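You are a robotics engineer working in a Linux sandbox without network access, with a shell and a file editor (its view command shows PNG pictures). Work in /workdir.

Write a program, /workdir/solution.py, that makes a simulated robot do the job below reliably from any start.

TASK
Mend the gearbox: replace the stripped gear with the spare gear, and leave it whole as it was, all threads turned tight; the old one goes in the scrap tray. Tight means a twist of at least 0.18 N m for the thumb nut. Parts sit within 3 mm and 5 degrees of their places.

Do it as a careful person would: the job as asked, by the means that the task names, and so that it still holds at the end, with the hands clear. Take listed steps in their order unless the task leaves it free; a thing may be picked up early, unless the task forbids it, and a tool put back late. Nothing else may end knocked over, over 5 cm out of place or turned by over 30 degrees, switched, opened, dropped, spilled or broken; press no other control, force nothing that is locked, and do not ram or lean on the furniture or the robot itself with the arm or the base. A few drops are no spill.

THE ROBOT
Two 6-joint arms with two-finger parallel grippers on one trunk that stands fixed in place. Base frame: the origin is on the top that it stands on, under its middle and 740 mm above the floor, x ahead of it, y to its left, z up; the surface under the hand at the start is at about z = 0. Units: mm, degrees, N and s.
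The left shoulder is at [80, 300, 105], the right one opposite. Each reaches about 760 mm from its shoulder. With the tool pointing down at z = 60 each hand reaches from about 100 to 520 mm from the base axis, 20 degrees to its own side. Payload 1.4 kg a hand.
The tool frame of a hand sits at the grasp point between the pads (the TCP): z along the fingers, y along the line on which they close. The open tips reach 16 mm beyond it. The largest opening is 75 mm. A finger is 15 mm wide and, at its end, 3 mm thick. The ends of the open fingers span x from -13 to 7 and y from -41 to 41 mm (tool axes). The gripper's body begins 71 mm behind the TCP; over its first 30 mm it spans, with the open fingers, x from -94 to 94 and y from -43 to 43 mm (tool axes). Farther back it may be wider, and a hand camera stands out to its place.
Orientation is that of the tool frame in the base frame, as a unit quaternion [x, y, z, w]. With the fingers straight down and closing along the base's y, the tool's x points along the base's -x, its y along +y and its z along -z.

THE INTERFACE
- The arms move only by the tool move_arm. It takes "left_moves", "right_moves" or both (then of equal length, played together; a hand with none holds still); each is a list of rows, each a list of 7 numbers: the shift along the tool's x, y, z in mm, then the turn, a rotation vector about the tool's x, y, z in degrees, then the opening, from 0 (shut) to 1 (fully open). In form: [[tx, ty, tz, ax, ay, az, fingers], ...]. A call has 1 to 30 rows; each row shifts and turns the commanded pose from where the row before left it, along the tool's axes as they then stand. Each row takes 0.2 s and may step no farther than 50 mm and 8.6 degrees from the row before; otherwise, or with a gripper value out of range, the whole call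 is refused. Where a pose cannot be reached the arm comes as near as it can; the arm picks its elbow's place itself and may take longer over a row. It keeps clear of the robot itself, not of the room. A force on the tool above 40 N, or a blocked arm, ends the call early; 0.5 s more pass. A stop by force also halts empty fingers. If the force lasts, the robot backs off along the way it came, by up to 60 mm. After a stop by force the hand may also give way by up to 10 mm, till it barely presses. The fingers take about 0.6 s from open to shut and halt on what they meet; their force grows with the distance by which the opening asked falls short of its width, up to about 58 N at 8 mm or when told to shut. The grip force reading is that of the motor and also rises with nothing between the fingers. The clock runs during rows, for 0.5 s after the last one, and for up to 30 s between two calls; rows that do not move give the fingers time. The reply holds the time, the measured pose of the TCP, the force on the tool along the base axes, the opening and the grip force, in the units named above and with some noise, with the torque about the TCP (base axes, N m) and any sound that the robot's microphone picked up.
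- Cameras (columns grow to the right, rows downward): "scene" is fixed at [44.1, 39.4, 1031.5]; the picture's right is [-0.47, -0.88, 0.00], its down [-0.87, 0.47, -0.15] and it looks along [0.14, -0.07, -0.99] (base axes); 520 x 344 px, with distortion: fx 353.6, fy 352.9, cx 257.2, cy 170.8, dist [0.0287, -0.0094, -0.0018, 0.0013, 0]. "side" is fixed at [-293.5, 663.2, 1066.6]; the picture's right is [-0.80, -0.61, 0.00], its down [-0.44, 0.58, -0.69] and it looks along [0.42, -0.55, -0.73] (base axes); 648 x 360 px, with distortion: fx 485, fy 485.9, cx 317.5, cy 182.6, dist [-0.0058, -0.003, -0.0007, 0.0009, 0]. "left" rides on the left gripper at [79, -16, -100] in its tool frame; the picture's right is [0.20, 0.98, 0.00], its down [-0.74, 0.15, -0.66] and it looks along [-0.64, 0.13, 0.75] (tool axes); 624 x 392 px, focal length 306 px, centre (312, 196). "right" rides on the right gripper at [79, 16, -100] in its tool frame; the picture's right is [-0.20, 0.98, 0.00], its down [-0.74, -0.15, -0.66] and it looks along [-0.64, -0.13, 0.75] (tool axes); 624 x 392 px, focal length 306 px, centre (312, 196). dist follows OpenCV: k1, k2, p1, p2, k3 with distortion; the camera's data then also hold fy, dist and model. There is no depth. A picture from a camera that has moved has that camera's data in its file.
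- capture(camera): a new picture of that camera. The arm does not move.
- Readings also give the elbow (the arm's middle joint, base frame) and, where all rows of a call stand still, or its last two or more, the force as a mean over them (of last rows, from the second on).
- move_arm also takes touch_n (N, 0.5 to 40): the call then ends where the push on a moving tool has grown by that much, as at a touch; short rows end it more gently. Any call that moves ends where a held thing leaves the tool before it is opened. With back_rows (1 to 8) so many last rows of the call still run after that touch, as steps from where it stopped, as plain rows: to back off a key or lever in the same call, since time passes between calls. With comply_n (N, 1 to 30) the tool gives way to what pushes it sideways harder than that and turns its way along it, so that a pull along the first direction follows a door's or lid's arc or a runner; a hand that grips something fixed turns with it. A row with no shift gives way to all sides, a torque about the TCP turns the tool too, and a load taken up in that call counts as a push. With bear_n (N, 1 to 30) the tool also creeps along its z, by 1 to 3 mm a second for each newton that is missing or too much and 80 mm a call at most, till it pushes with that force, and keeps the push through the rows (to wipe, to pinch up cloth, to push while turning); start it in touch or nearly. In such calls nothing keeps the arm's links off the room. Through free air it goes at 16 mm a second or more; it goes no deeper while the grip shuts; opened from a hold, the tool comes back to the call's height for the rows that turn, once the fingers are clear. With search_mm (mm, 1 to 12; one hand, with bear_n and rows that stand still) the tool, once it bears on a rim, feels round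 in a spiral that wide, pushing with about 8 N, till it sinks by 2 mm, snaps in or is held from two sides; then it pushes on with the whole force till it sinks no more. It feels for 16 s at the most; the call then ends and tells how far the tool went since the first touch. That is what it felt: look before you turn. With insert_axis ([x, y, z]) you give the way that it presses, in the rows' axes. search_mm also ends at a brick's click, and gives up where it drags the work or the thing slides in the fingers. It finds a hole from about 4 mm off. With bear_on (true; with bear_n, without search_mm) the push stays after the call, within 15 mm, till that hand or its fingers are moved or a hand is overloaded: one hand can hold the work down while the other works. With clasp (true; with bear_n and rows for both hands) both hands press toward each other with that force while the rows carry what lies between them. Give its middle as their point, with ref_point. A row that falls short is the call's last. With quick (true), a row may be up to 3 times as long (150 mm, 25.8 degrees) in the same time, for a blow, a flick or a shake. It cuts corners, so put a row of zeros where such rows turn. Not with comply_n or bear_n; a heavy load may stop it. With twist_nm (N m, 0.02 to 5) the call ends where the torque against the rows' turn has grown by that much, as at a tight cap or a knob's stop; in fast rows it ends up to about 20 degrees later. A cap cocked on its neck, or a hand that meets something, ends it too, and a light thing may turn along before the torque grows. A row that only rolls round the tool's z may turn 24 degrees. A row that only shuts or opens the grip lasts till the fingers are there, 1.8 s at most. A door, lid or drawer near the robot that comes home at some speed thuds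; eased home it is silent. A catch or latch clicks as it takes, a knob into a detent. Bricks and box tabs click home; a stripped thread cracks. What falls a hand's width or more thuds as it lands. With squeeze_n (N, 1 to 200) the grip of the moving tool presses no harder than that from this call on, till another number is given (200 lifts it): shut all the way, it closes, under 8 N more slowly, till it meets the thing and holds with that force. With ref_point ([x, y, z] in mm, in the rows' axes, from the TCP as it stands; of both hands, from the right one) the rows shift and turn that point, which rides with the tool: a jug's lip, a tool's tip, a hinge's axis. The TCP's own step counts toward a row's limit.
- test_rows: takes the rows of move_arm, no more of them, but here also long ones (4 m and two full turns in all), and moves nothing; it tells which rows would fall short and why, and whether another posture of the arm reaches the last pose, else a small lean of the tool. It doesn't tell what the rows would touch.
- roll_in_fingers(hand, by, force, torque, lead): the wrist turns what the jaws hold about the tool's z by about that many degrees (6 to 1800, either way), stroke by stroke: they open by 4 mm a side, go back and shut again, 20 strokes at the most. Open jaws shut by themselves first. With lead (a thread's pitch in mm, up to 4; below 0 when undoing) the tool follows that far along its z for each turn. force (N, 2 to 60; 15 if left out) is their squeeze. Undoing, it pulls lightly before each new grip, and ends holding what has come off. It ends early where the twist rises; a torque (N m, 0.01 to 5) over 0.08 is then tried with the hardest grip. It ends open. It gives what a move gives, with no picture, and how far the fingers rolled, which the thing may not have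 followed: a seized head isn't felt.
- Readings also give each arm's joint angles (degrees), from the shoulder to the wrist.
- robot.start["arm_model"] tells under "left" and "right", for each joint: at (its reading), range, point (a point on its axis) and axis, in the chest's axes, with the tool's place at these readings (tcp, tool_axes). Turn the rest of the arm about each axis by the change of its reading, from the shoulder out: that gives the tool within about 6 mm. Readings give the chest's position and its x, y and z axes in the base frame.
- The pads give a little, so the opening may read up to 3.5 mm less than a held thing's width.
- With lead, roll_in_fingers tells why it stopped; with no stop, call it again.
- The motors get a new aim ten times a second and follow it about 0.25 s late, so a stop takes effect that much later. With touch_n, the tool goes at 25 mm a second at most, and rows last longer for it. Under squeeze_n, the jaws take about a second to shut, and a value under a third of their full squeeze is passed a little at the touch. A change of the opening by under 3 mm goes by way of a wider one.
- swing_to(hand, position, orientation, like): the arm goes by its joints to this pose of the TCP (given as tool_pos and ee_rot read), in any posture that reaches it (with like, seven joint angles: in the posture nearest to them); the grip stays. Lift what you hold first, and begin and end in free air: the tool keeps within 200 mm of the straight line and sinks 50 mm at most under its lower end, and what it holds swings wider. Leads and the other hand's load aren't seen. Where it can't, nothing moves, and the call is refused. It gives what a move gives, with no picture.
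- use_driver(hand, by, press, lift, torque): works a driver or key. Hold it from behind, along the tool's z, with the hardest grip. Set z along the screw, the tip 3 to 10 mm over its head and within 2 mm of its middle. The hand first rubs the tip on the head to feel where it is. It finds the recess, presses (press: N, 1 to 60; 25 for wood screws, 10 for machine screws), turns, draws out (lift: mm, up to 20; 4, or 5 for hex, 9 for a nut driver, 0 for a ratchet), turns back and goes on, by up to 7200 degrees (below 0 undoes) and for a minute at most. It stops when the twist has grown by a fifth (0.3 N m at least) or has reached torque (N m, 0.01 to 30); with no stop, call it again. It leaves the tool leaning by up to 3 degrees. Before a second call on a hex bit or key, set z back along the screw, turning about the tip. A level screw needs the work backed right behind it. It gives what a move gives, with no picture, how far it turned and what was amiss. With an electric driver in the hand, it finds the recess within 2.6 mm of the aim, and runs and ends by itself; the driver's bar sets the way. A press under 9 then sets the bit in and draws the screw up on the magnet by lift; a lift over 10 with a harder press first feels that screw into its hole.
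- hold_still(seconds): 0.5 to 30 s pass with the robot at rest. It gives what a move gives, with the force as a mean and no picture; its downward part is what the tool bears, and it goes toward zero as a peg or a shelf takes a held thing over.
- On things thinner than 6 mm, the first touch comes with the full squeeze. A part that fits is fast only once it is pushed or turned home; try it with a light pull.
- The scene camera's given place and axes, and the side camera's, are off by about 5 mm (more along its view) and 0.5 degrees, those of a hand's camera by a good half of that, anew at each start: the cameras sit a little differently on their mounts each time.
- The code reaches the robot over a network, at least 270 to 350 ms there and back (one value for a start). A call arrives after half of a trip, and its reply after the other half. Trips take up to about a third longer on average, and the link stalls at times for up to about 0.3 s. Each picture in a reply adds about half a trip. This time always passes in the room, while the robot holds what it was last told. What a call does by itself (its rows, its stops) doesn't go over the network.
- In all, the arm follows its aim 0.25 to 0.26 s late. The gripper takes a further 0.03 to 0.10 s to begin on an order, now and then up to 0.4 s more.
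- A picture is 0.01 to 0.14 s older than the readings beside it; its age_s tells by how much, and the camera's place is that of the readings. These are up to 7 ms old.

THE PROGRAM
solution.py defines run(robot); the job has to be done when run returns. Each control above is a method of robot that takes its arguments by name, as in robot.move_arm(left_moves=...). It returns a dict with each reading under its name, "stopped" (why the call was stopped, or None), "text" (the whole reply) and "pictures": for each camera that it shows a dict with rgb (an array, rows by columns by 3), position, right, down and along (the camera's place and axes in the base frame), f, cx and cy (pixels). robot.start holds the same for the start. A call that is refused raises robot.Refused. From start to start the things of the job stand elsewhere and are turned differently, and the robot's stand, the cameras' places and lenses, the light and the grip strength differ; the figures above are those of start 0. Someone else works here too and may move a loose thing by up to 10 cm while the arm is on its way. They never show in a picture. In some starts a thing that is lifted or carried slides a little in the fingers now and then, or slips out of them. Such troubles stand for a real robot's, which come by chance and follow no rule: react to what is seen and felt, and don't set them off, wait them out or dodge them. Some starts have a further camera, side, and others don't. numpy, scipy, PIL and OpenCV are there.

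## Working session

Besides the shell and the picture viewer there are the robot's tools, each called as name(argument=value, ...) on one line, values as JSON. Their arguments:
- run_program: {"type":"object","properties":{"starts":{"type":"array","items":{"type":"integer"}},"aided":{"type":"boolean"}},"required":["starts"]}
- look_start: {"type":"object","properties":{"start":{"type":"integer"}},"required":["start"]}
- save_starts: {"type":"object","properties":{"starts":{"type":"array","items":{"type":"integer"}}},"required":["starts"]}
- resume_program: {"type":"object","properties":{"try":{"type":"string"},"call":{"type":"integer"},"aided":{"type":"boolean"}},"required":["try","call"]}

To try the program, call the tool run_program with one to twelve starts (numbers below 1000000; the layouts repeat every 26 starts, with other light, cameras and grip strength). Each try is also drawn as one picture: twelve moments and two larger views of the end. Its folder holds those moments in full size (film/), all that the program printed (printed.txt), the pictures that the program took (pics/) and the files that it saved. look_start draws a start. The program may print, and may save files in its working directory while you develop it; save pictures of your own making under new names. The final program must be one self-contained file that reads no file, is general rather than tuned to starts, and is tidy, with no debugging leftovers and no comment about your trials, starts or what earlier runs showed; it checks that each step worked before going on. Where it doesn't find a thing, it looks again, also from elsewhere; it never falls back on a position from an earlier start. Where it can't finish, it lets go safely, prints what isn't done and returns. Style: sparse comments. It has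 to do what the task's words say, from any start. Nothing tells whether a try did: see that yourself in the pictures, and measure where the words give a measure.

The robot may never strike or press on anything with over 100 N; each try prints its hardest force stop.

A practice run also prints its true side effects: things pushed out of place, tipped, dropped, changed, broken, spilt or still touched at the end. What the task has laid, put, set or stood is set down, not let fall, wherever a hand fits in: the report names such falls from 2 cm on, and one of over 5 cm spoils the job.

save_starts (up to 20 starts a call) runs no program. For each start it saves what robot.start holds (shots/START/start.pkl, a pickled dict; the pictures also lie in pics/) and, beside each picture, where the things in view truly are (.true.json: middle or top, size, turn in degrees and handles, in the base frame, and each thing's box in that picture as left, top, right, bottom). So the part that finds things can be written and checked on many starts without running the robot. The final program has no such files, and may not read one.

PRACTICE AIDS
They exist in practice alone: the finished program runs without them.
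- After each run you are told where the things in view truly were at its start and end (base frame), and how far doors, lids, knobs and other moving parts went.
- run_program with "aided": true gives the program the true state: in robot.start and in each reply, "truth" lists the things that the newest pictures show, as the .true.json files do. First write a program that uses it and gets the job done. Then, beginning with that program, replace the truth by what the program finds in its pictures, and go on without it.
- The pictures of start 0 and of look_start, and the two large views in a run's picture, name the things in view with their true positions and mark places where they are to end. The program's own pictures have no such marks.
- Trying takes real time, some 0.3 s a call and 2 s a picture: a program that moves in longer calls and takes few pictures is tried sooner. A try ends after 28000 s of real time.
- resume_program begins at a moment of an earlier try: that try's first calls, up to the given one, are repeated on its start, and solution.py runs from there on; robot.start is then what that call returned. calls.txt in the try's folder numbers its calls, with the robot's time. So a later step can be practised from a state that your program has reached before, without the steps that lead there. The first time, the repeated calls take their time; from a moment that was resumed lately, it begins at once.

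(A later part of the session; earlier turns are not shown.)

run_program(starts=[17,21,29,30,31,33,34,35,38,41], aided=true)

```text
start 17: the program ran to its end; ended at 1250 s after 692 calls; force stops 0; side effects: none; picture: runs/037_start17/film.png
truly, at the start (base frame, mm): motor pinion middle [299.0, -186.0, 61.0], turned -45.0 degrees; output gear middle [349.0, -236.0, 66.0], turned -45.0 degrees; spare gear middle [252.0, -463.0, 14.0], turned 101.0 degrees; bearing plate middle [330.0, -217.0, 87.0], turned -45.0 degrees; thumb nut middle [279.0, -166.0, 92.0], turned -45.0 degrees; thumb nut middle [381.0, -268.0, 92.0], turned -45.0 degrees; stripped gear middle [323.0, -210.0, 66.0], turned -45.0 degrees; scrap top [165.0, -100.0, 4.0], turned -128.0 degrees; gearbox leaflet middle [437.0, 28.0, 133.0], turned -54.0 degrees; scrap tray middle [165.0, -100.0, 14.0], turned -128.0 degrees
truly, at the end (base frame, mm): motor pinion middle [299.0, -186.0, 61.0], turned 5.0 degrees; output gear middle [349.0, -236.0, 66.0], turned -39.0 degrees; spare gear middle [323.0, -210.0, 66.0], turned -167.0 degrees; bearing plate middle [330.0, -217.0, 87.0], turned -45.0 degrees; thumb nut middle [279.0, -166.0, 91.0], turned 177.0 degrees; thumb nut middle [381.0, -268.0, 91.0], turned 120.0 degrees; stripped gear middle [166.0, -101.0, 18.0], turned -58.0 degrees; scrap top [164.0, -100.0, 4.0], turned -128.0 degrees; scrap tray middle [164.0, -100.0, 14.0], turned -128.0 degrees
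[170 345s] DROP thumb nut [ 83  -6 105] -> [66  1 98] 0
[170 345s] the thumb nut slipped out of the fingers; trying again
[193 383s] DROP thumb nut [ 69  -1 104] -> [66  1 98] 0
[193 383s] the thumb nut slipped out of the fingers; trying again
[214 419s]   !! ['heard: thud']
[216 422s] DROP thumb nut [110 -15  98] -> [115 -16  12] 87
[216 422s] the thumb nut slipped out of the fingers; trying again
[273 521s] DROP bearing plate [ -9 -67  70] -> [-12 -38  13] 0
[273 521s] the bearing plate slipped out of the fingers; trying again
[309 603s] the bearing plate is no longer where it was seen; trying again
[473 872s] DROP bearing plate [-10  -1 106] -> [-6  0 87] 0
[473 872s] the bearing plate slipped out of the fingers; trying again
[503 912s] DROP thumb nut [ 73  -1 102] -> [66  1 98] 0
[506 916s] the thumb nut slipped out of the fingers; trying again
[692 1249s] end

start 21: the program ran to its end; ended at 970 s after 436 calls; force stops 0; side effects: none; picture: runs/037_start21/film.png
truly, at the start (base frame, mm): motor pinion middle [380.0, 196.0, 61.0], turned -135.0 degrees; output gear middle [329.0, 146.0, 66.0], turned -135.0 degrees; spare gear middle [311.0, -20.0, 14.0], turned 19.0 degrees; bearing plate middle [349.0, 165.0, 87.0], turned -135.0 degrees; thumb nut middle [400.0, 216.0, 92.0], turned -135.0 degrees; thumb nut middle [298.0, 114.0, 92.0], turned -135.0 degrees; stripped gear middle [356.0, 172.0, 66.0], turned -135.0 degrees; scrap top [477.0, 365.0, 4.0], turned 50.0 degrees; scrap tray middle [477.0, 365.0, 14.0], turned 50.0 degrees; box of circlips middle [362.0, -345.0, 37.0], turned -137.0 degrees; box of motor brushes middle [273.0, -446.0, 37.0], turned -132.0 degrees; gearbox leaflet middle [600.0, 17.0, 133.0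], turned -144.0 degrees
truly, at the end (base frame, mm): motor pinion middle [380.0, 196.0, 61.0], turned -135.0 degrees; output gear middle [329.0, 146.0, 66.0], turned -135.0 degrees; spare gear middle [311.0, -20.0, 14.0], turned 19.0 degrees; bearing plate middle [349.0, 165.0, 87.0], turned -135.0 degrees; thumb nut middle [488.0, 324.0, 11.0], turned 128.0 degrees; thumb nut middle [298.0, 114.0, 92.0], turned -135.0 degrees; stripped gear middle [356.0, 172.0, 66.0], turned -135.0 degrees; scrap top [478.0, 364.0, 4.0], turned 50.0 degrees; box of motor brushes middle [273.0, -446.0, 37.0], turned -132.0 degrees; box of circlips middle [362.0, -345.0, 37.0], turned -137.0 degrees; scrap tray middle [478.0, 364.0, 14.0], turned 50.0 degrees
[83 179s] DROP thumb nut [-71 -39 106] -> [-67  -4  98] 0
[83 179s] the thumb nut slipped out of the fingers; trying again
[106 219s]   !! ['heard: thud']
[108 222s] DROP thumb nut [-122    1   97] -> [-206  -19   11] 0
[108 222s] the thumb nut slipped out of the fingers; trying again
[137 287s] the thumb nut was not found; trying again
[170 361s] the thumb nut was not found; trying again
[203 437s] the thumb nut was not found; trying again
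[236 512s] the thumb nut was not found; trying again
[269 586s] the thumb nut was not found; trying again
[302 661s] the thumb nut was not found; trying again
[335 736s] the thumb nut was not found; trying again
[368 811s] the thumb nut was not found; trying again
[401 886s] the thumb nut was not found; trying again
[434 960s] the thumb nut was not found; giving up
[434 960s] Stopped: the thumb nut could not be handled. Not done: take off a thumb nut, take off a thumb nut, lift off the bearing plate, scrap the st
[436 970s] end

start 29: the program ran to its end; ended at 1871 s after 1043 calls; force stops 0; side effects: none; picture: runs/037_start29/film.png
truly, at the start (base frame, mm): motor pinion middle [380.0, 196.0, 61.0], turned -135.0 degrees; output gear middle [329.0, 146.0, 66.0], turned -135.0 degrees; spare gear middle [257.0, 362.0, 14.0], turned 164.0 degrees; bearing plate middle [349.0, 165.0, 87.0], turned -135.0 degrees; thumb nut middle [400.0, 216.0, 92.0], turned -135.0 degrees; thumb nut middle [298.0, 114.0, 92.0], turned -135.0 degrees; stripped gear middle [356.0, 172.0, 66.0], turned -135.0 degrees; scrap top [487.0, 332.0, 4.0], turned 121.0 degrees; scrap tray middle [487.0, 332.0, 14.0], turned 121.0 degrees; box of circlips middle [362.0, -345.0, 37.0], turned -137.0 degrees; box of motor brushes middle [273.0, -446.0, 37.0], turned -132.0 degrees; gearbox leaflet middle [621.0, 69.0, 133.0], turned -121.0 degrees
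truly, at the end (base frame, mm): output gear middle [329.0, 146.0, 66.0], turned -135.0 degrees; spare gear middle [356.0, 172.0, 66.0], turned 120.0 degrees; bearing plate middle [348.0, 165.0, 87.0], turned -135.0 degrees; thumb nut middle [342.0, 298.0, 7.0], turned -178.0 degrees; thumb nut middle [54.0, 9.0, 7.0], turned -121.0 degrees; stripped gear middle [488.0, 332.0, 18.0], turned -86.0 degrees; scrap top [487.0, 332.0, 4.0], turned 121.0 degrees; box of motor brushes middle [273.0, -446.0, 37.0], turned -132.0 degrees; box of circlips middle [362.0, -345.0, 37.0], turned -137.0 degrees; scrap tray middle [487.0, 332.0, 14.0], turned 121.0 degrees
[161 336s]   !! ['heard: thud']
[163 339s] DROP thumb nut [ 91   1 106] -> [143 107   7] 180
[163 339s] the thumb nut slipped out of the fingers; trying again
[269 507s] DROP spare gear [-15 -88  58] -> [-26 -85  14] 0
[269 507s] the spare gear slipped out of the fingers; trying again
[339 598s] DROP bearing plate [-10  -5 112] -> [  0 -61   7] 180
[339 598s] the bearing plate slipped out of the fingers; trying again
[441 762s]   !! ['heard: thud']
[443 765s] DROP thumb nut [71 -3 99] -> [320 -82   7] 0
[443 765s] the thumb nut slipped out of the fingers; trying again
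[486 852s]   !! ["left hand out of reach, approached as far as the arm can: row 7 (row 7: the arm would meet the robot's body; short by 1.0 mm and 6.0
[488 854s]   !! ["left hand out of reach, approached as far as the arm can: row 2 (row 2: the arm would meet the robot's body; short by 0.0 mm and 4.0
[504 854s] the thumb nut lies where the fingers do not get at it; trying again
[565 973s] the thumb nut lies where the fingers do not get at it; trying again
[626 1090s] the thumb nut lies where the fingers do not get at it; trying again
[640 1132s]   !! ["left hand out of reach, approached as far as the arm can: row 12 (row 12: the arm would meet the robot's body; short by 1.0 mm and 
[693 1220s] the thumb nut lies where the fingers do not get at it; trying again
[707 1262s]   !! ["left hand out of reach, approached as far as the arm can: row 10 (row 10: the arm would meet the robot's body; short by 1.0 mm and 
[760 1350s] the thumb nut lies where the fingers do not get at it; trying again
[762 1362s]   !! ['left hand out of reach, approached as far as the arm can: row 4 (row 4: joint 4 at its end (1 is at the shoulder); short by 8.0 mm 
[788 1388s] the thumb nut lies where the fingers do not get at it; trying again
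[816 1427s] the thumb nut lies where the fingers do not get at it; trying again
[894 1581s] the thumb nut lies where the fingers do not get at it; trying again
[922 1620s] the thumb nut lies where the fingers do not get at it; trying again
[965 1697s] the thumb nut lies where the fingers do not get at it; trying again
[1041 1851s] the thumb nut lies where the fingers do not get at it; giving up
[1041 1851s] Stopped: the thumb nut could not be handled. Not done: tighten a thumb nut, tighten a thumb nut.
[1043 1871s] end

start 30: the program ran to its end; ended at 2560 s after 1215 calls; force stops 0; side effects: none; picture: runs/037_start30/film.png
truly, at the start (base frame, mm): output gear middle [230.0, -164.0, 66.0], turned -90.0 degrees; spare gear middle [311.0, -361.0, 14.0], turned -127.0 degrees; bearing plate middle [230.0, -137.0, 87.0], turned -90.0 degrees; thumb nut middle [230.0, -65.0, 92.0], turned -90.0 degrees; thumb nut middle [230.0, -209.0, 92.0], turned -90.0 degrees; stripped gear middle [230.0, -126.0, 66.0], turned -90.0 degrees; scrap top [103.0, 126.0, 4.0], turned -63.0 degrees; box of circlips middle [600.0, -488.0, 37.0], turned -92.0 degrees; gearbox leaflet middle [537.0, -24.0, 133.0], turned -86.0 degrees; scrap tray middle [103.0, 126.0, 14.0], turned -63.0 degrees; box of motor brushes middle [608.0, -623.0, 37.0], turned -87.0 degrees; cross screwdriver middle [340.0, 699.0, 101.0], turned -90.0 degrees
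truly, at the end (base frame, mm): output gear middle [230.0, -164.0, 66.0], turned -90.0 degrees; spare gear middle [230.0, -126.0, 66.0], turned 116.0 degrees; bearing plate middle [230.0, -137.0, 87.0], turned -90.0 degrees; thumb nut middle [209.0, -43.0, 13.0], turned 0.0 degrees; thumb nut middle [230.0, -209.0, 91.0], turned -129.0 degrees; stripped gear middle [102.0, 122.0, 18.0], turned -8.0 degrees; scrap top [101.0, 124.0, 4.0], turned -64.0 degrees; scrap tray middle [101.0, 124.0, 14.0], turned -64.0 degrees; cross screwdriver middle [340.0, 699.0, 101.0], turned -90.0 degrees; tool block middle [340.0, 740.0, 35.0], turned -90.0 degrees; way bar (green end pushed in: it drives in; red: o middle [334.0, 782.0, 108.0], slid to 5.0 (shut -5.0, open 5.0); electric cross screwdriver middle [339.0, 782.0, 159.0], turned -90.0 degrees
truly, parts that move: way bar (green end pushed in: it drives in; red: o slides from -5 (shut) to 5 (open) mm: 5 at the start, 5 to 5 on the way, 5 at the end
[77 174s]   !! ['heard: thud']
[79 177s] DROP thumb nut [-130   -2   87] -> [-302  -56    7] 180
[79 177s] the thumb nut slipped out of the fingers; trying again
[208 426s]   !! ['heard: thud']
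[210 429s] DROP thumb nut [ 83   9 103] -> [159  15   7] 0
[210 429s] the thumb nut slipped out of the fingers; trying again
[242 478s] DROP bearing plate [-12 -62  82] -> [-29 -98   7] 180
[242 478s] the bearing plate slipped out of the fingers; trying again
[363 719s] DROP spare gear [36 56 85] -> [58 73 14] 0
[363 719s] the spare gear slipped out of the fingers; trying again
[374 735s] the spare gear is no longer where it was seen; trying again
[398 771s] DROP spare gear [-14  64  87] -> [-10  81  14] 0
[398 771s] the spare gear slipped out of the fingers; trying again
[462 864s] DROP bearing plate [-18   2 113] -> [ 7 48 11] 16
[462 864s] the bearing plate slipped out of the fingers; trying again
[487 920s] the bearing plate is no longer where it was seen; trying again
[589 1091s] DROP thumb nut [124  16  89] -> [139  25   7] 0
[589 1091s] the thumb nut slipped out of the fingers; trying again
[720 1308s]   !! ['heard: thud']
[722 1311s] DROP thumb nut [-116    3  109] -> [-95 -19  13] 180
[722 1311s] the thumb nut slipped out of the fingers; trying again
[763 1407s] the thumb nut was not found; trying again
[808 1521s] the thumb nut was not found; trying again
[853 1636s] the thumb nut was not found; trying again
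[898 1752s] the thumb nut was not found; trying again
[943 1868s] the thumb nut was not found; trying again
[988 1982s] the thumb nut was not found; trying again
[1033 2095s] the thumb nut was not found; trying again
[1078 2209s] the thumb nut was not found; trying again
[1123 2322s] the thumb nut was not found; trying again
[1168 2435s] the thumb nut was not found; trying again
[1213 2548s] the thumb nut was not found; giving up
[1213 2548s] Stopped: the thumb nut could not be handled. Not done: tighten a thumb nut.
[1215 2559s] end

start 31: the program ran to its end; ended at 1331 s after 771 calls; force stops 0; side effects: none; picture: runs/037_start31/film.png
truly, at the start (base frame, mm): motor pinion middle [309.0, 125.0, 61.0], turned -135.0 degrees; output gear middle [259.0, 75.0, 66.0], turned -135.0 degrees; spare gear middle [148.0, -54.0, 14.0], turned 60.0 degrees; bearing plate middle [278.0, 94.0, 87.0], turned -135.0 degrees; thumb nut middle [329.0, 145.0, 92.0], turned -135.0 degrees; thumb nut middle [227.0, 43.0, 92.0], turned -135.0 degrees; stripped gear middle [285.0, 102.0, 66.0], turned -135.0 degrees; scrap top [386.0, 307.0, 4.0], turned -165.0 degrees; scrap tray middle [386.0, 307.0, 14.0], turned -165.0 degrees; box of circlips middle [292.0, -415.0, 37.0], turned -137.0 degrees; gearbox leaflet middle [576.0, -18.0, 133.0], turned -147.0 degrees; box of motor brushes middle [202.0, -517.0, 37.0], turned -132.0 degrees
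truly, at the end (base frame, mm): motor pinion middle [309.0, 125.0, 61.0], turned -133.0 degrees; output gear middle [259.0, 75.0, 66.0], turned -133.0 degrees; spare gear middle [285.0, 102.0, 66.0], turned 94.0 degrees; bearing plate middle [278.0, 94.0, 87.0], turned -135.0 degrees; thumb nut middle [329.0, 145.0, 91.0], turned 84.0 degrees; thumb nut middle [227.0, 43.0, 91.0], turned -83.0 degrees; stripped gear middle [386.0, 309.0, 18.0], turned -91.0 degrees; scrap top [386.0, 307.0, 4.0], turned -165.0 degrees; box of circlips middle [292.0, -415.0, 37.0], turned -137.0 degrees; box of motor brushes middle [202.0, -517.0, 37.0], turned -132.0 degrees; scrap tray middle [386.0, 307.0, 14.0], turned -165.0 degrees
[158 334s] DROP thumb nut [ 89  -6 103] -> [112 -26   7] 180
[158 334s] the thumb nut slipped out of the fingers; trying again
[210 423s]   !! ["left hand out of reach, approached as far as the arm can: row 7 (row 7: the arm would meet the robot's body; short by 1.0 mm and 3.0
[210 423s] the left arm does not get to [82. 82. 60.]; trying again
[214 429s] DROP thumb nut [ 122 -140   55] -> [ 144 -146    7] 180
[214 429s] the thumb nut slipped out of the fingers; trying again
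[267 523s] DROP bearing plate [-11 -58  85] -> [ -12 -105    7] 0
[267 523s] the bearing plate slipped out of the fingers; trying again
[338 643s] DROP spare gear [138  17  79] -> [147  13  14] 0
[338 643s] the spare gear slipped out of the fingers; trying again
[432 768s] DROP bearing plate [ -9 -16  96] -> [-11 -98   7] 0
[432 768s] the bearing plate slipped out of the fingers; trying again
[460 815s] no grip on the bearing plate; trying again
[484 849s] no grip on the bearing plate; trying again
[584 983s] DROP thumb nut [ 70   0 110] -> [64 -2 98] 0
[584 983s] the thumb nut slipped out of the fingers; trying again
[690 1171s] DROP thumb nut [-71   2 104] -> [-80  -3  98] 0
[690 1171s] the thumb nut slipped out of the fingers; trying again
[771 1331s] end

start 33: the program ran to its end; ended at 1431 s after 759 calls; force stops 0; side effects: none; picture: runs/037_start33/film.png
truly, at the start (base frame, mm): output gear middle [280.0, -114.0, 66.0], turned -90.0 degrees; spare gear middle [174.0, -381.0, 14.0], turned -156.0 degrees; bearing plate middle [280.0, -87.0, 87.0], turned -90.0 degrees; thumb nut middle [280.0, -15.0, 92.0], turned -90.0 degrees; thumb nut middle [280.0, -159.0, 92.0], turned -90.0 degrees; stripped gear middle [280.0, -76.0, 66.0], turned -90.0 degrees; scrap top [197.0, 184.0, 4.0], turned -63.0 degrees; scrap tray middle [197.0, 184.0, 14.0], turned -63.0 degrees; gearbox leaflet middle [585.0, -80.0, 133.0], turned -84.0 degrees; box of circlips middle [650.0, -438.0, 37.0], turned -92.0 degrees; box of motor brushes middle [658.0, -573.0, 37.0], turned -87.0 degrees
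truly, at the end (base frame, mm): motor pinion middle [280.0, -43.0, 61.0], turned -97.0 degrees; output gear middle [280.0, -114.0, 66.0], turned -95.0 degrees; spare gear middle [280.0, -76.0, 66.0], turned 176.0 degrees; bearing plate middle [280.0, -87.0, 87.0], turned -90.0 degrees; thumb nut middle [280.0, -15.0, 91.0], turned 108.0 degrees; thumb nut middle [280.0, -159.0, 91.0], turned 141.0 degrees; stripped gear middle [203.0, 196.0, 18.0], turned -137.0 degrees; scrap top [197.0, 184.0, 4.0], turned -63.0 degrees; scrap tray middle [197.0, 184.0, 14.0], turned -63.0 degrees
[162 344s]   !! ['heard: thud']
[164 347s] DROP thumb nut [ 86   1 104] -> [128  -7   7] 180
[164 347s] the thumb nut slipped out of the fingers; trying again
[239 485s] DROP stripped gear [-63 -47  80] -> [ -48 -149   16] 10
[239 485s] the stripped gear slipped out of the fingers; trying again
[759 1431s] end

start 34: the program ran to its end; ended at 973 s after 547 calls; force stops 0; side effects: none; picture: runs/037_start34/film.png
truly, at the start (base frame, mm): motor pinion middle [330.0, -43.0, 61.0], turned -90.0 degrees; output gear middle [330.0, -114.0, 66.0], turned -90.0 degrees; spare gear middle [277.0, -395.0, 14.0], turned -88.0 degrees; bearing plate middle [330.0, -87.0, 87.0], turned -90.0 degrees; thumb nut middle [330.0, -15.0, 92.0], turned -90.0 degrees; thumb nut middle [330.0, -159.0, 92.0], turned -90.0 degrees; stripped gear middle [330.0, -76.0, 66.0], turned -90.0 degrees; scrap top [276.0, 221.0, 4.0], turned -123.0 degrees; scrap tray middle [276.0, 221.0, 14.0], turned -123.0 degrees; gearbox leaflet middle [550.0, 42.0, 133.0], turned -92.0 degrees; box of circlips middle [700.0, -438.0, 37.0], turned -92.0 degrees; box of motor brushes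 middle [708.0, -573.0, 37.0], turned -87.0 degrees
truly, at the end (base frame, mm): output gear middle [330.0, -114.0, 66.0], turned -93.0 degrees; spare gear middle [330.0, -76.0, 66.0], turned -52.0 degrees; bearing plate middle [330.0, -87.0, 87.0], turned -90.0 degrees; thumb nut middle [330.0, -15.0, 91.0], turned 116.0 degrees; thumb nut middle [330.0, -159.0, 91.0], turned 113.0 degrees; stripped gear middle [287.0, 253.0, 18.0], turned -30.0 degrees; scrap top [276.0, 221.0, 4.0], turned -123.0 degrees; scrap tray middle [276.0, 221.0, 14.0], turned -123.0 degrees
[182 370s] DROP bearing plate [-11 -48  89] -> [ -6 -65   7] 0
[182 370s] the bearing plate slipped out of the fingers; trying again
[216 431s] DROP stripped gear [-318  -52   56] -> [-344  -39   18] 0
[216 431s] the stripped gear slipped out of the fingers; trying again
[342 611s] DROP bearing plate [-10   0 101] -> [-4  2 87] 0
[342 611s] the bearing plate slipped out of the fingers; trying again
[547 973s] end

start 35: the program ran to its end; ended at 1326 s after 799 calls; force stops 0; side effects: none; picture: runs/037_start35/film.png
truly, at the start (base frame, mm): motor pinion middle [309.0, 125.0, 61.0], turned -135.0 degrees; output gear middle [259.0, 75.0, 66.0], turned -135.0 degrees; spare gear middle [400.0, 180.0, 14.0], turned -44.0 degrees; bearing plate middle [278.0, 94.0, 87.0], turned -135.0 degrees; thumb nut middle [329.0, 145.0, 92.0], turned -135.0 degrees; thumb nut middle [227.0, 43.0, 92.0], turned -135.0 degrees; stripped gear middle [285.0, 102.0, 66.0], turned -135.0 degrees; scrap top [469.0, 311.0, 4.0], turned -148.0 degrees; scrap tray middle [469.0, 311.0, 14.0], turned -148.0 degrees; box of circlips middle [292.0, -415.0, 37.0], turned -137.0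 degrees; gearbox leaflet middle [516.0, -29.0, 133.0], turned -154.0 degrees
truly, at the end (base frame, mm): motor pinion middle [309.0, 125.0, 61.0], turned -109.0 degrees; output gear middle [259.0, 75.0, 66.0], turned -139.0 degrees; spare gear middle [286.0, 102.0, 66.0], turned -49.0 degrees; bearing plate middle [278.0, 94.0, 87.0], turned -135.0 degrees; thumb nut middle [329.0, 145.0, 91.0], turned 111.0 degrees; thumb nut middle [227.0, 43.0, 91.0], turned -180.0 degrees; stripped gear middle [470.0, 312.0, 18.0], turned -92.0 degrees; scrap top [469.0, 311.0, 4.0], turned -148.0 degrees; box of motor brushes middle [202.0, -517.0, 37.0], turned -132.0 degrees; box of circlips middle [292.0, -415.0, 37.0], turned -137.0 degrees; scrap tray middle [469.0, 311.0, 14.0], turned -148.0 degrees
[169 345s] DROP thumb nut [128   1  60] -> [133  32   7] 180
[169 345s] the thumb nut slipped out of the fingers; trying again
[183 369s] the thumb nut is no longer where it was seen; trying again
[267 511s] DROP bearing plate [ -8 -70  68] -> [   9 -101    7] 0
[267 511s] the bearing plate slipped out of the fingers; trying again
[398 707s] no grip on the bearing plate; trying again
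[421 739s] no grip on the bearing plate; trying again
[478 819s] DROP bearing plate [-11 -79  62] -> [ -22 -101    7] 0
[478 819s] the bearing plate slipped out of the fingers; trying again
[701 1149s] DROP thumb nut [-72   2  98] -> [-69  -8  98] 0
[799 1325s] end

start 38: the program ran to its end; ended at 3353 s after 1874 calls; force stops 0; side effects: none; picture: runs/037_start38/film.png
truly, at the start (base frame, mm): motor pinion middle [330.0, -43.0, 61.0], turned -90.0 degrees; output gear middle [330.0, -114.0, 66.0], turned -90.0 degrees; spare gear middle [218.0, -222.0, 14.0], turned 74.0 degrees; bearing plate middle [330.0, -87.0, 87.0], turned -90.0 degrees; thumb nut middle [330.0, -15.0, 92.0], turned -90.0 degrees; thumb nut middle [330.0, -159.0, 92.0], turned -90.0 degrees; stripped gear middle [330.0, -76.0, 66.0], turned -90.0 degrees; scrap top [361.0, 195.0, 4.0], turned -75.0 degrees; scrap tray middle [361.0, 195.0, 14.0], turned -75.0 degrees; gearbox leaflet middle [533.0, -133.0, 133.0], turned -82.0 degrees; box of circlips middle [700.0, -438.0, 37.0], turned -92.0 degrees; box of motor brushes middle [708.0, -573.0, 37.0], turned -87.0 degrees
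truly, at the end (base frame, mm): output gear middle [330.0, -114.0, 66.0], turned -89.0 degrees; spare gear middle [330.0, -76.0, 66.0], turned 57.0 degrees; bearing plate middle [330.0, -87.0, 87.0], turned -90.0 degrees; thumb nut middle [330.0, -15.0, 91.0], turned 135.0 degrees; thumb nut middle [330.0, -159.0, 91.0], turned 102.0 degrees; stripped gear middle [380.0, 226.0, 18.0], turned 129.0 degrees; scrap top [376.0, 208.0, 4.0], turned -74.0 degrees; scrap tray middle [376.0, 208.0, 14.0], turned -74.0 degrees
[155 328s] DROP thumb nut [ 83   1 105] -> [157 -24   7] 180
[155 328s] the thumb nut slipped out of the fingers; trying again
[239 469s] DROP stripped gear [-44 -23  97] -> [-32 -69  24] 90
[239 469s] the stripped gear slipped out of the fingers; trying again
[331 634s] DROP spare gear [-10   0  93] -> [-46  63  14] 0
[331 634s] the spare gear slipped out of the fingers; trying again
[367 687s] DROP spare gear [-41  45  79] -> [-37  81  16] 166
[367 687s] the spare gear slipped out of the fingers; trying again
[570 1064s] the spare gear could not be set upright; trying again
[767 1413s] the spare gear could not be set upright; trying again
[971 1781s] the spare gear could not be set upright; trying again
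[1186 2174s] the spare gear could not be set upright; trying again
[1398 2565s] the spare gear could not be set upright; trying again
[1467 2662s] DROP bearing plate [-11   0 107] -> [   2 -113    8] 177
[1467 2662s] the bearing plate slipped out of the fingers; trying again
[1530 2783s] the right arm does not reach [ 136. -104.  113.]; trying again
[1534 2793s] the right arm does not reach [ 136. -104.  113.]; trying again
[1538 2804s] the right arm does not reach [ 136. -104.  113.]; trying again
[1543 2810s] DROP bearing plate [ -21 -211  122] -> [  24 -185    7] 0
[1543 2810s] the bearing plate slipped out of the fingers; trying again
[1638 2944s]   !! ['heard: thud']
[1640 2947s] DROP thumb nut [71 -3 99] -> [197  -2   7] 0
[1640 2947s] the thumb nut slipped out of the fingers; trying again
[1665 2980s] DROP thumb nut [138   0  70] -> [153   0   7] 0
[1665 2980s] the thumb nut slipped out of the fingers; trying again
[1698 3023s] DROP thumb nut [ 72   0 103] -> [71  0 98] 0
[1698 3023s] the thumb nut slipped out of the fingers; trying again
[1874 3352s] end

start 41: the program ran to its end; ended at 998 s after 585 calls; force stops 0; side effects: none; picture: runs/037_start41/film.png
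truly, at the start (base frame, mm): motor pinion middle [380.0, 196.0, 61.0], turned -135.0 degrees; output gear middle [329.0, 146.0, 66.0], turned -135.0 degrees; spare gear middle [133.0, 124.0, 14.0], turned -135.0 degrees; bearing plate middle [349.0, 165.0, 87.0], turned -135.0 degrees; thumb nut middle [400.0, 216.0, 92.0], turned -135.0 degrees; thumb nut middle [298.0, 114.0, 92.0], turned -135.0 degrees; stripped gear middle [356.0, 172.0, 66.0], turned -135.0 degrees; scrap top [495.0, 341.0, 4.0], turned -15.0 degrees; box of circlips middle [362.0, -345.0, 37.0], turned -137.0 degrees; scrap tray middle [495.0, 341.0, 14.0], turned -15.0 degrees; box of motor brushes middle [273.0, -446.0, 37.0], turned -132.0 degrees; gearbox leaflet middle [540.0, -10.0, 133.0], turned -131.0 degrees
truly, at the end (base frame, mm): motor pinion middle [380.0, 196.0, 61.0], turned -138.0 degrees; output gear middle [329.0, 146.0, 66.0], turned -135.0 degrees; spare gear middle [356.0, 172.0, 66.0], turned 118.0 degrees; bearing plate middle [348.0, 165.0, 87.0], turned -135.0 degrees; thumb nut middle [400.0, 216.0, 91.0], turned 111.0 degrees; thumb nut middle [298.0, 114.0, 91.0], turned 93.0 degrees; stripped gear middle [495.0, 341.0, 18.0], turned -88.0 degrees; scrap top [495.0, 341.0, 4.0], turned -15.0 degrees; box of motor brushes middle [273.0, -446.0, 37.0], turned -132.0 degrees; box of circlips middle [362.0, -345.0, 37.0], turned -137.0 degrees; scrap tray middle [495.0, 341.0, 14.0], turned -15.0 degrees
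[242 457s] DROP spare gear [-22 -80  64] -> [ -3 -77  14] 0
[242 457s] the spare gear slipped out of the fingers; trying again
[267 493s] DROP spare gear [-11 -66  68] -> [-23 -83  14] 0
[267 493s] the spare gear slipped out of the fingers; trying again
[585 998s] end
```

```bash
cd /workdir; ls; wc -l src/*.py; cat mk.sh; ls runs | tail -15
```

```text
base.py
calls.py
e1.py
e10.py
e11.py
e2.py
e3.py
e4.py
e5.py
e6.py
e7.py
e8.py
e9.py
ed.py
ev.py
exp3.py
exp4.py
exp5.py
exp6.py
lay.py
lg.py
mk.sh
mkcases.py
old
pics
proto.py
replay.py
runs
shots
solution.py
src
st7.py
start0
t1.py
t10.py
t11.py
t12.py
t13.py
t2.py
t20.py
t21.py
t22.py
t23.py
t24.py
t25.py
t26.py
t27.py
t28.py
t29.py
t3.py
t30.py
t31.py
t32.py
t33.py
t34.py
t35.py
t36.py
t37.py
t38.py
t39.py
t4.py
t5.py
t6.py
t7.py
t8.py
t9.py
t_gear.py
t_h.py
v
vis.py
   156 src/a_geo.py
   448 src/b_vis.py
   236 src/c_hand.py
   979 src/d_job.py
   105 src/z_dev.py
    39 src/zz_drop.py
     9 src/zz_t.py
  1972 total
#!/bin/bash
cat /workdir/src/[a-y]_*.py "$@" > /workdir/solution.py
036_start23
036_start24
036_start25
036_start27
036_start8
037_start17
037_start21
037_start29
037_start30
037_start31
037_start33
037_start34
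037_start35
037_start38
037_start41
```

```bash
cd /workdir; cat src/a_geo.py; cat src/c_hand.py
```

```text
"""Replace the stripped gear of the gearbox. Units are mm, degrees and N; poses are 4x4 matrices."""
import re
from contextlib import suppress
from functools import lru_cache
from itertools import combinations, cycle, islice, product

import cv2
import numpy as np
from scipy.ndimage import maximum_filter1d
from scipy.spatial.transform import Rotation

inv, norm = np.linalg.inv, np.linalg.norm


class Trouble(Exception):
    """A step cannot be finished."""


class OutOfReach(Trouble):
    pass


# ---------------------------------------------------------------- geometry

def rot(vector):
    return cv2.Rodrigues(np.radians(np.array(vector, float)))[0]


def rotvec(R):
    return Rotation.from_matrix(R).as_rotvec(degrees=True)


def pose(position=(0, 0, 0), R=None):
    T = np.eye(4)
    T[:3, 3] = position
    if R is not None:
        T[:3, :3] = R
    return T


def delta(x):
    return pose(x[:3], rot(x[3:]))


def spin(angle):
    return pose(R=rot([0, 0, angle]))


def raised(T, height):
    return pose([0, 0, height]) @ T


def apply(T, X):
    return np.asarray(X, float) @ T[:3, :3].T + T[:3, 3]


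def gap(A, B):
    """Shift and turn, in base axes, that take pose A to pose B."""
    return np.r_[B[:3, 3] - A[:3, 3], rotvec(B[:3, :3] @ A[:3, :3].T)]


def nudged(T, x):
    return pose(T[:3, 3] + x[:3], rot(x[3:]) @ T[:3, :3])


def swivel(A, B):
    """Poses from A on that lead to B in small turns."""
    way = gap(A, B)
    return [nudged(A, share * way) for share in np.linspace(0, 1, int(norm(way[3:]) / 12), endpoint=False)]


def bearing(v):
    return np.degrees(np.arctan2(v[1], v[0]))


def wrap(angle, period=360):
    return (angle + period / 2) % period - period / 2


def slant(T):
    return np.degrees(np.arccos(np.clip(T[2, 2], -1, 1)))


def circle(count, start=0):
    angle = np.radians(start + np.arange(count) * 360 / count)
    return np.c_[np.cos(angle), np.sin(angle)]


DOWN = pose(R=np.diag([-1., 1, -1]))


def refine(residual, x, sigma, weight=1, scale=None, rounds=4):
    """Gauss-Newton with a zero-mean prior; with a scale, large residuals count less."""
    for _ in range(rounds):
        r = residual(x)
        J = np.stack([(residual(x + .01 * e) - r) / .01 for e in np.eye(len(x))], 1)
        w = weight * np.ones(len(r))
        if scale:
            w /= (1 + (r / scale) ** 2) ** 2 * 4 * scale ** 2
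        H = J.T @ (J * w[:, None]) + np.diag(1 / sigma ** 2)
        x = x - np.linalg.solve(H, J.T @ (w * r) + x / sigma ** 2)
    return x, H


def climb(score, T, moves):
    """Improve the pose by these moves and their opposites. Returns the best score and its pose."""
    best, moves = score(T), [*moves, *map(inv, moves)]
    for _ in range(4):
        before = best
        for move in moves:
            value = score(T @ move)
            if value > best:
                best, T = value, T @ move
        if best == before:
            break
    return best, T


JOINTS = [0, 1, 3, 4, 5, 6]


class Kinematics:
    def __init__(self, start, side):
        model, chest = start['arm_model'][side], np.array(start['chest position'])
        self.zero, self.limits = np.array(model['at'])[JOINTS], np.array(model['range'])[JOINTS]
        self.points = np.array(model['point'])[JOINTS] + chest
        self.axes = np.array(model['axis'])[JOINTS]
        self.axes /= norm(self.axes, axis=1)[:, None]
        self.tool = pose(model['tcp'] + chest, Rotation.from_matrix(np.array(model['tool_axes']).T).as_matrix())

    def chain(self, q):
        T, axes, points = np.eye(4), [], []
        for axis, point, angle in zip(self.axes, self.points, q - self.zero):
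            axes.append(T[:3, :3] @ axis)
            points.append(apply(T, point))
            R = rot(axis * angle)
            T = T @ pose(point - R @ point, R)
        return T @ self.tool, np.array(axes), np.array(points)

    def forward(self, q):
        return self.chain(q)[0]

    def inverse(self, goal, q):
        """Joint angles near q for the pose, or None."""
        for _ in range(30):
            T, axes, points = self.chain(q)
            error = gap(T, goal)
            if np.abs(error).max() < 1e-3:
                return q
            J = np.vstack([np.radians(np.cross(axes, T[:3, 3] - points).T), axes.T])
            step = np.linalg.solve(J.T @ J + 1e-4 * np.eye(6), J.T @ error)
            q = q + step * min(1, 20 / np.abs(step).max())
        return None

    def margin(self, q):
        return -99 if q is None else np.minimum(q - self.limits[:, 0], self.limits[:, 1] - q).min()


# ---------------------------------------------------------------- one arm

TRAVEL_HEIGHT, REST_RADIUS, REST_SWING, SWING_RADIUS = 145, 130, 70, 370


class Hand:
    """An arm that is steered in true coordinates; the error of its readings is learnt from pictures."""

    def __init__(self, robot, side):
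        self.robot, self.side, self.reply = robot, side, robot.start
        self.kin = Kinematics(robot.start, side)
        self.base = self.kin.points[0, :2]
        self.command, self.opening, self.lag = self.read, 1., np.zeros(6)
        sign = 1 if side == 'right' else -1
        self.mount = given_pose(dict(position=[79, 16 * sign, -100], right=[-.2030 * sign, .9792, 0],
                                     down=[-.7386, -.1531 * sign, -.6565], along=[-.6428, -.1333 * sign, .7543]))
        self.errors, self.sightings, self.local = np.zeros(15), [], np.zeros(6)
        self.outward, self.table, self.held, self.hold, self.span = -sign, None, None, None, 0

    def reading(self, name):
        return self.reply[f'{self.side}_{name}']

    @property
    def width(self):
        return self.reading('width')

    @property
    def read(self):
        return pose(self.reading('tool_pos'), Rotation.from_quat(self.reading('ee_rot')).as_matrix())

    def joints(self, T):
        rough = np.array(self.reading('joint angles'))[JOINTS]
        q = self.kin.inverse(T, rough)
        return rough if q is None else q

    def model(self, q, errors):
        """The true tool pose, given offsets of the joints, of the arm's base and of the tool."""
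        return pose(errors[6:9]) @ self.kin.forward(q + errors[:6]) @ delta(errors[9:])

    def leftover(self, T):
        """What the model missed at the last sighting; it holds only nearby."""
        if not self.sightings:
            return np.zeros(6)
        return self.local * np.exp(-(norm(T[:3, 3] - self.sightings[-1][1][:3, 3]) / 80) ** 2)

    @property
    def tool(self):
        T = self.model(self.joints(self.read), self.errors)
        return nudged(T, self.leftover(T))

    def learn(self, T, information):
        """Take in that the tool is truly at T."""
        q, spread = self.joints(self.read), inv(information) + np.diag([.5, .5, .5, .15, .15, .15]) ** 2
        rest = [s for s in self.sightings if np.abs(s[0] - q).max() > 3]
        self.sightings = rest[-24:] + [(q, T, np.linalg.cholesky(inv(spread)).T)]

        def residual(errors):
            misses = [(weight, inv(self.model(joints, errors)) @ true) for joints, true, weight in self.sightings]
            return np.concatenate([weight @ gap(pose(), miss) for weight, miss in misses])
        self.errors, _ = refine(residual, self.errors, np.array([3] * 6 + [10] * 3 + [1, 1, 2, .3, .3, .3]), rounds=2)
        self.local = gap(self.model(q, self.errors), T)

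    def azimuth(self, position):
        return bearing(position[:2] - self.base)

    def heading(self, T):
        """Yaw of the tool against the arm's plane; at 0 the camera is on the side of the arm's base."""
        return wrap(bearing(T[:2, 1]) - 90 - self.azimuth(T[:3, 3]))

    def solve(self, T):
        """The joint readings at which the tool is truly at T, or None."""
        T = pose(-self.errors[6:9]) @ nudged(T, -self.leftover(T)) @ inv(delta(self.errors[9:]))
        senses = self.kin.axes[:, 2]
        seed = np.array([senses[0] * self.azimuth(T[:3, 3]), 20, 90, 70, 90, senses[5] * self.heading(T)])
        q = self.kin.inverse(T, seed)
        return None if q is None else q - self.errors[:6]

    def upright(self, position, heading):
        return pose(position) @ spin(self.azimuth(position) + heading) @ DOWN

    def around(self, radius, azimuth, heading=0, height=TRAVEL_HEIGHT):
        return self.upright(np.r_[self.base + radius * circle(1, azimuth)[0], height], heading)

    def stance(self, T):
        """T, leaning outward as far as the wrist's range requires, and the joint readings for it."""
        axis = circle(1, self.azimuth(T[:3, 3]) - 90)[0]
        for lean in (*range(8), *range(8, 64, 2)):
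            leaned = nudged(T, np.r_[0, 0, 0, axis * lean, 0])
            q = self.solve(leaned)
            if self.kin.margin(q) > 1:
                return leaned, q
        raise OutOfReach(f'the {self.side} arm does not reach {np.round(T[:3, 3])}')

    def attains(self, T):
        return self.kin.margin(self.solve(T)) > 3

    def reaches(self, T):
        """Whether the arm gets down to T from above, with some room to spare, without meeting the robot itself."""
        around = [pose([*shift, -3]) @ T for shift in 4 * circle(4)]
        try:
            aims = [self.stance(E)[1] + self.lag for E in (raised(T, 100), *around)]
        except OutOfReach:
            return False
        lead_in = np.linspace(self.joints(self.command), aims[0], 4, endpoint=False)[1:]
        way = [self.command, *map(self.kin.forward, (*lead_in, *aims))]
        rows = [[*np.round(gap(pose(), inv(A) @ B), 1).tolist(), 1] for A, B in zip(way, way[1:])]
        short = re.search(r'fall short: row ([\d, ]+)', self.robot.test_rows(**{f'{self.side}_moves': rows})['text'])
        return not short or int(re.findall(r'\d+', short[1])[-1]) <= len(lead_in)

    def play(self, aims, opening=None, **options):
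        """One row for each set of joint angles. Returns why the arm stopped early, or None."""
        self.opening = self.opening if opening is None else opening
        for first in range(0, len(aims), 30):
            rows, command = [], self.command
            for q in aims[first:first + 30]:
                row = np.round(gap(pose(), inv(command) @ self.kin.forward(q)), 1)
                command = command @ delta(row)
                rows.append([*row.tolist(), float(self.opening)])
            try:
                self.reply = self.robot.move_arm(**{f'{self.side}_moves': rows}, **options)
            except self.robot.Refused as refusal:
                raise Trouble(f'a move was refused: {refusal}')
            short = 'out of reach' in self.reply['text']
            self.command = self.read if short or self.reply['stopped'] else command
            if self.held and self.width < self.span / 3:
                part, self.held = self.held, None
                part.pose = pose([*self.tool[:2, 3], 0])
                raise Trouble(f'the {part.name} slipped out of the fingers')
            if short and norm(gap(self.read, command)[:3]) > 8:
                raise OutOfReach(f'the {self.side} arm does not get to {np.round(command[:3, 3])}')
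            if self.reply['stopped']:
                return self.reply['stopped']
        return None

    def through(self, waypoints, opening=None, step=30, turn=7, **options):
        """Go through these joint angles in rows of at most step mm and turn degrees."""
        aims = [self.joints(self.command)]
        for q in waypoints:
            start = aims[-1]
            way = gap(self.kin.forward(start), self.kin.forward(q))
            count = int(max(norm(way[:3]) / step, norm(way[3:]) / turn, np.abs(q - start).max() / turn)) + 1
            aims += [start + (q - start) * (i + 1) / count for i in range(count)]
        return self.play(aims[1:], opening, **options)

    def move(self, *poses, **options):
        return self.through([self.stance(T)[1] + self.lag for T in poses], **options)

    def go_toward(self, *poses):
        """Like move, as far as the joints' ranges allow."""
        aims = [q for q in map(self.solve, poses) if q is not None]
        self.through([np.clip(q + self.lag, *(self.kin.limits + [1, -1]).T) for q in aims], step=10)

    def grip(self, width, **options):
        self.play([self.joints(self.command)], min(1, width / 75), **options)

    def correct(self, T, gain=1., **options):
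        """Shift the command by what the tool still lacks to T."""
        change = self.stance(T)[1] - self.joints(self.read)
        return self.through([self.joints(self.command) + gain * change], **options)

    def strain(self):
        """How far the command lies below the tool; the arm presses with about 1.3 N for each mm."""
        return self.read[2, 3] - self.command[2, 3]

    def pressing(self):
        return norm(self.reading('wrist_force')) > 15 and norm(gap(self.read, self.command)[:3]) > 5

    def miss(self, T, points=((0, 0, 15), (10, 0, -15))):
        """How far these points of the tool are from their places at T; height counts half."""
        return norm((apply(self.tool, points) - apply(T, points)) * [1, 1, .5], axis=1).max()

    def settle(self, T, tolerance, tries=7, **where):
        """Work the tool against the joints' friction to T, unless it meets something."""
        for attempt in range(tries):
            if self.miss(T, **where) < tolerance * (1 + attempt / 10):
                break
            if self.correct(T, .8 if attempt else 1, step=10) or self.pressing():
                self.go_toward(self.tool)
                return self.miss(T, **where)
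        lag = self.joints(self.command) - self.joints(self.read)
        self.lag += .25 * (np.clip(lag, self.lag - 1, self.lag + 1) - self.lag)
        return self.miss(T, **where)

    def route(self, A, B):
        """Upright poses at travel height that lead round the arm's base from A to B; wide swings keep close to the base."""
        stops = [np.array([norm(T[:2, 3] - self.base), self.azimuth(T[:3, 3]), np.clip(self.heading(T), -112, 112)])
                 for T in (A, B)]
        if abs(stops[1][1] - stops[0][1]) > 15:
            stops[1:1] = [np.r_[min(stop[0], SWING_RADIUS), stop[1:]] for stop in stops]
        places = [stops[0]]
        for a, b in zip(stops, stops[1:]):
            count = int(np.ceil(max(np.abs(b - a) / [24, 24 * 57 / max(a[0], b[0]), 13])))
            places += list(np.linspace(a, b, count + 1)[1:])
        return [self.around(*place) for place in places]

    def follow(self, way, **options):
        stopped = self.move(*way, **options)
        if stopped:
            raise Trouble(f'the {self.side} arm was stopped on its way: {stopped}')

    def travel(self, T, **options):
        self.follow([*self.route(self.tool, T), T], **options)

    def draw_in(self):
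        self.travel(self.around(REST_RADIUS, self.azimuth(self.tool[:3, 3])))

    def rest(self, swing=REST_SWING):
        """Fold the arm and swing it aside."""
        goal = self.around(REST_RADIUS, swing * self.outward)
        if self.miss(goal) > 15:
            self.draw_in()
            self.travel(goal)

    def make_way(self, point):
        """Turn the folded arm's flank to a point near its base, so that the other hand gets there."""
        if norm(point - self.base) < 300:
            self.rest(np.clip(self.outward * self.azimuth(point) + 90, 0, REST_SWING))

    def look(self, fingers=False):
        view = View(self.robot.capture(camera=self.side)['pictures'][self.side], self.tool @ self.mount, self.table)
        if not fingers:
            view.hide_hand(self.mount, self.width)
        return view

    def check_camera(self):
        """Learn how the camera sits on the gripper, and the table's tint in it."""
        for azimuth in (0, 25, -25):
            self.travel(self.around(REST_RADIUS, azimuth * self.outward), opening=1)
            view = self.look(fingers=True)
            match = view.fit_mount(self.mount, self.width)
            if match.share > .8:
                self.mount, self.table = self.mount @ delta(match.x), view.table_tint()
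                return
        raise Trouble(f'the {self.side} camera does not show the fingers')
```

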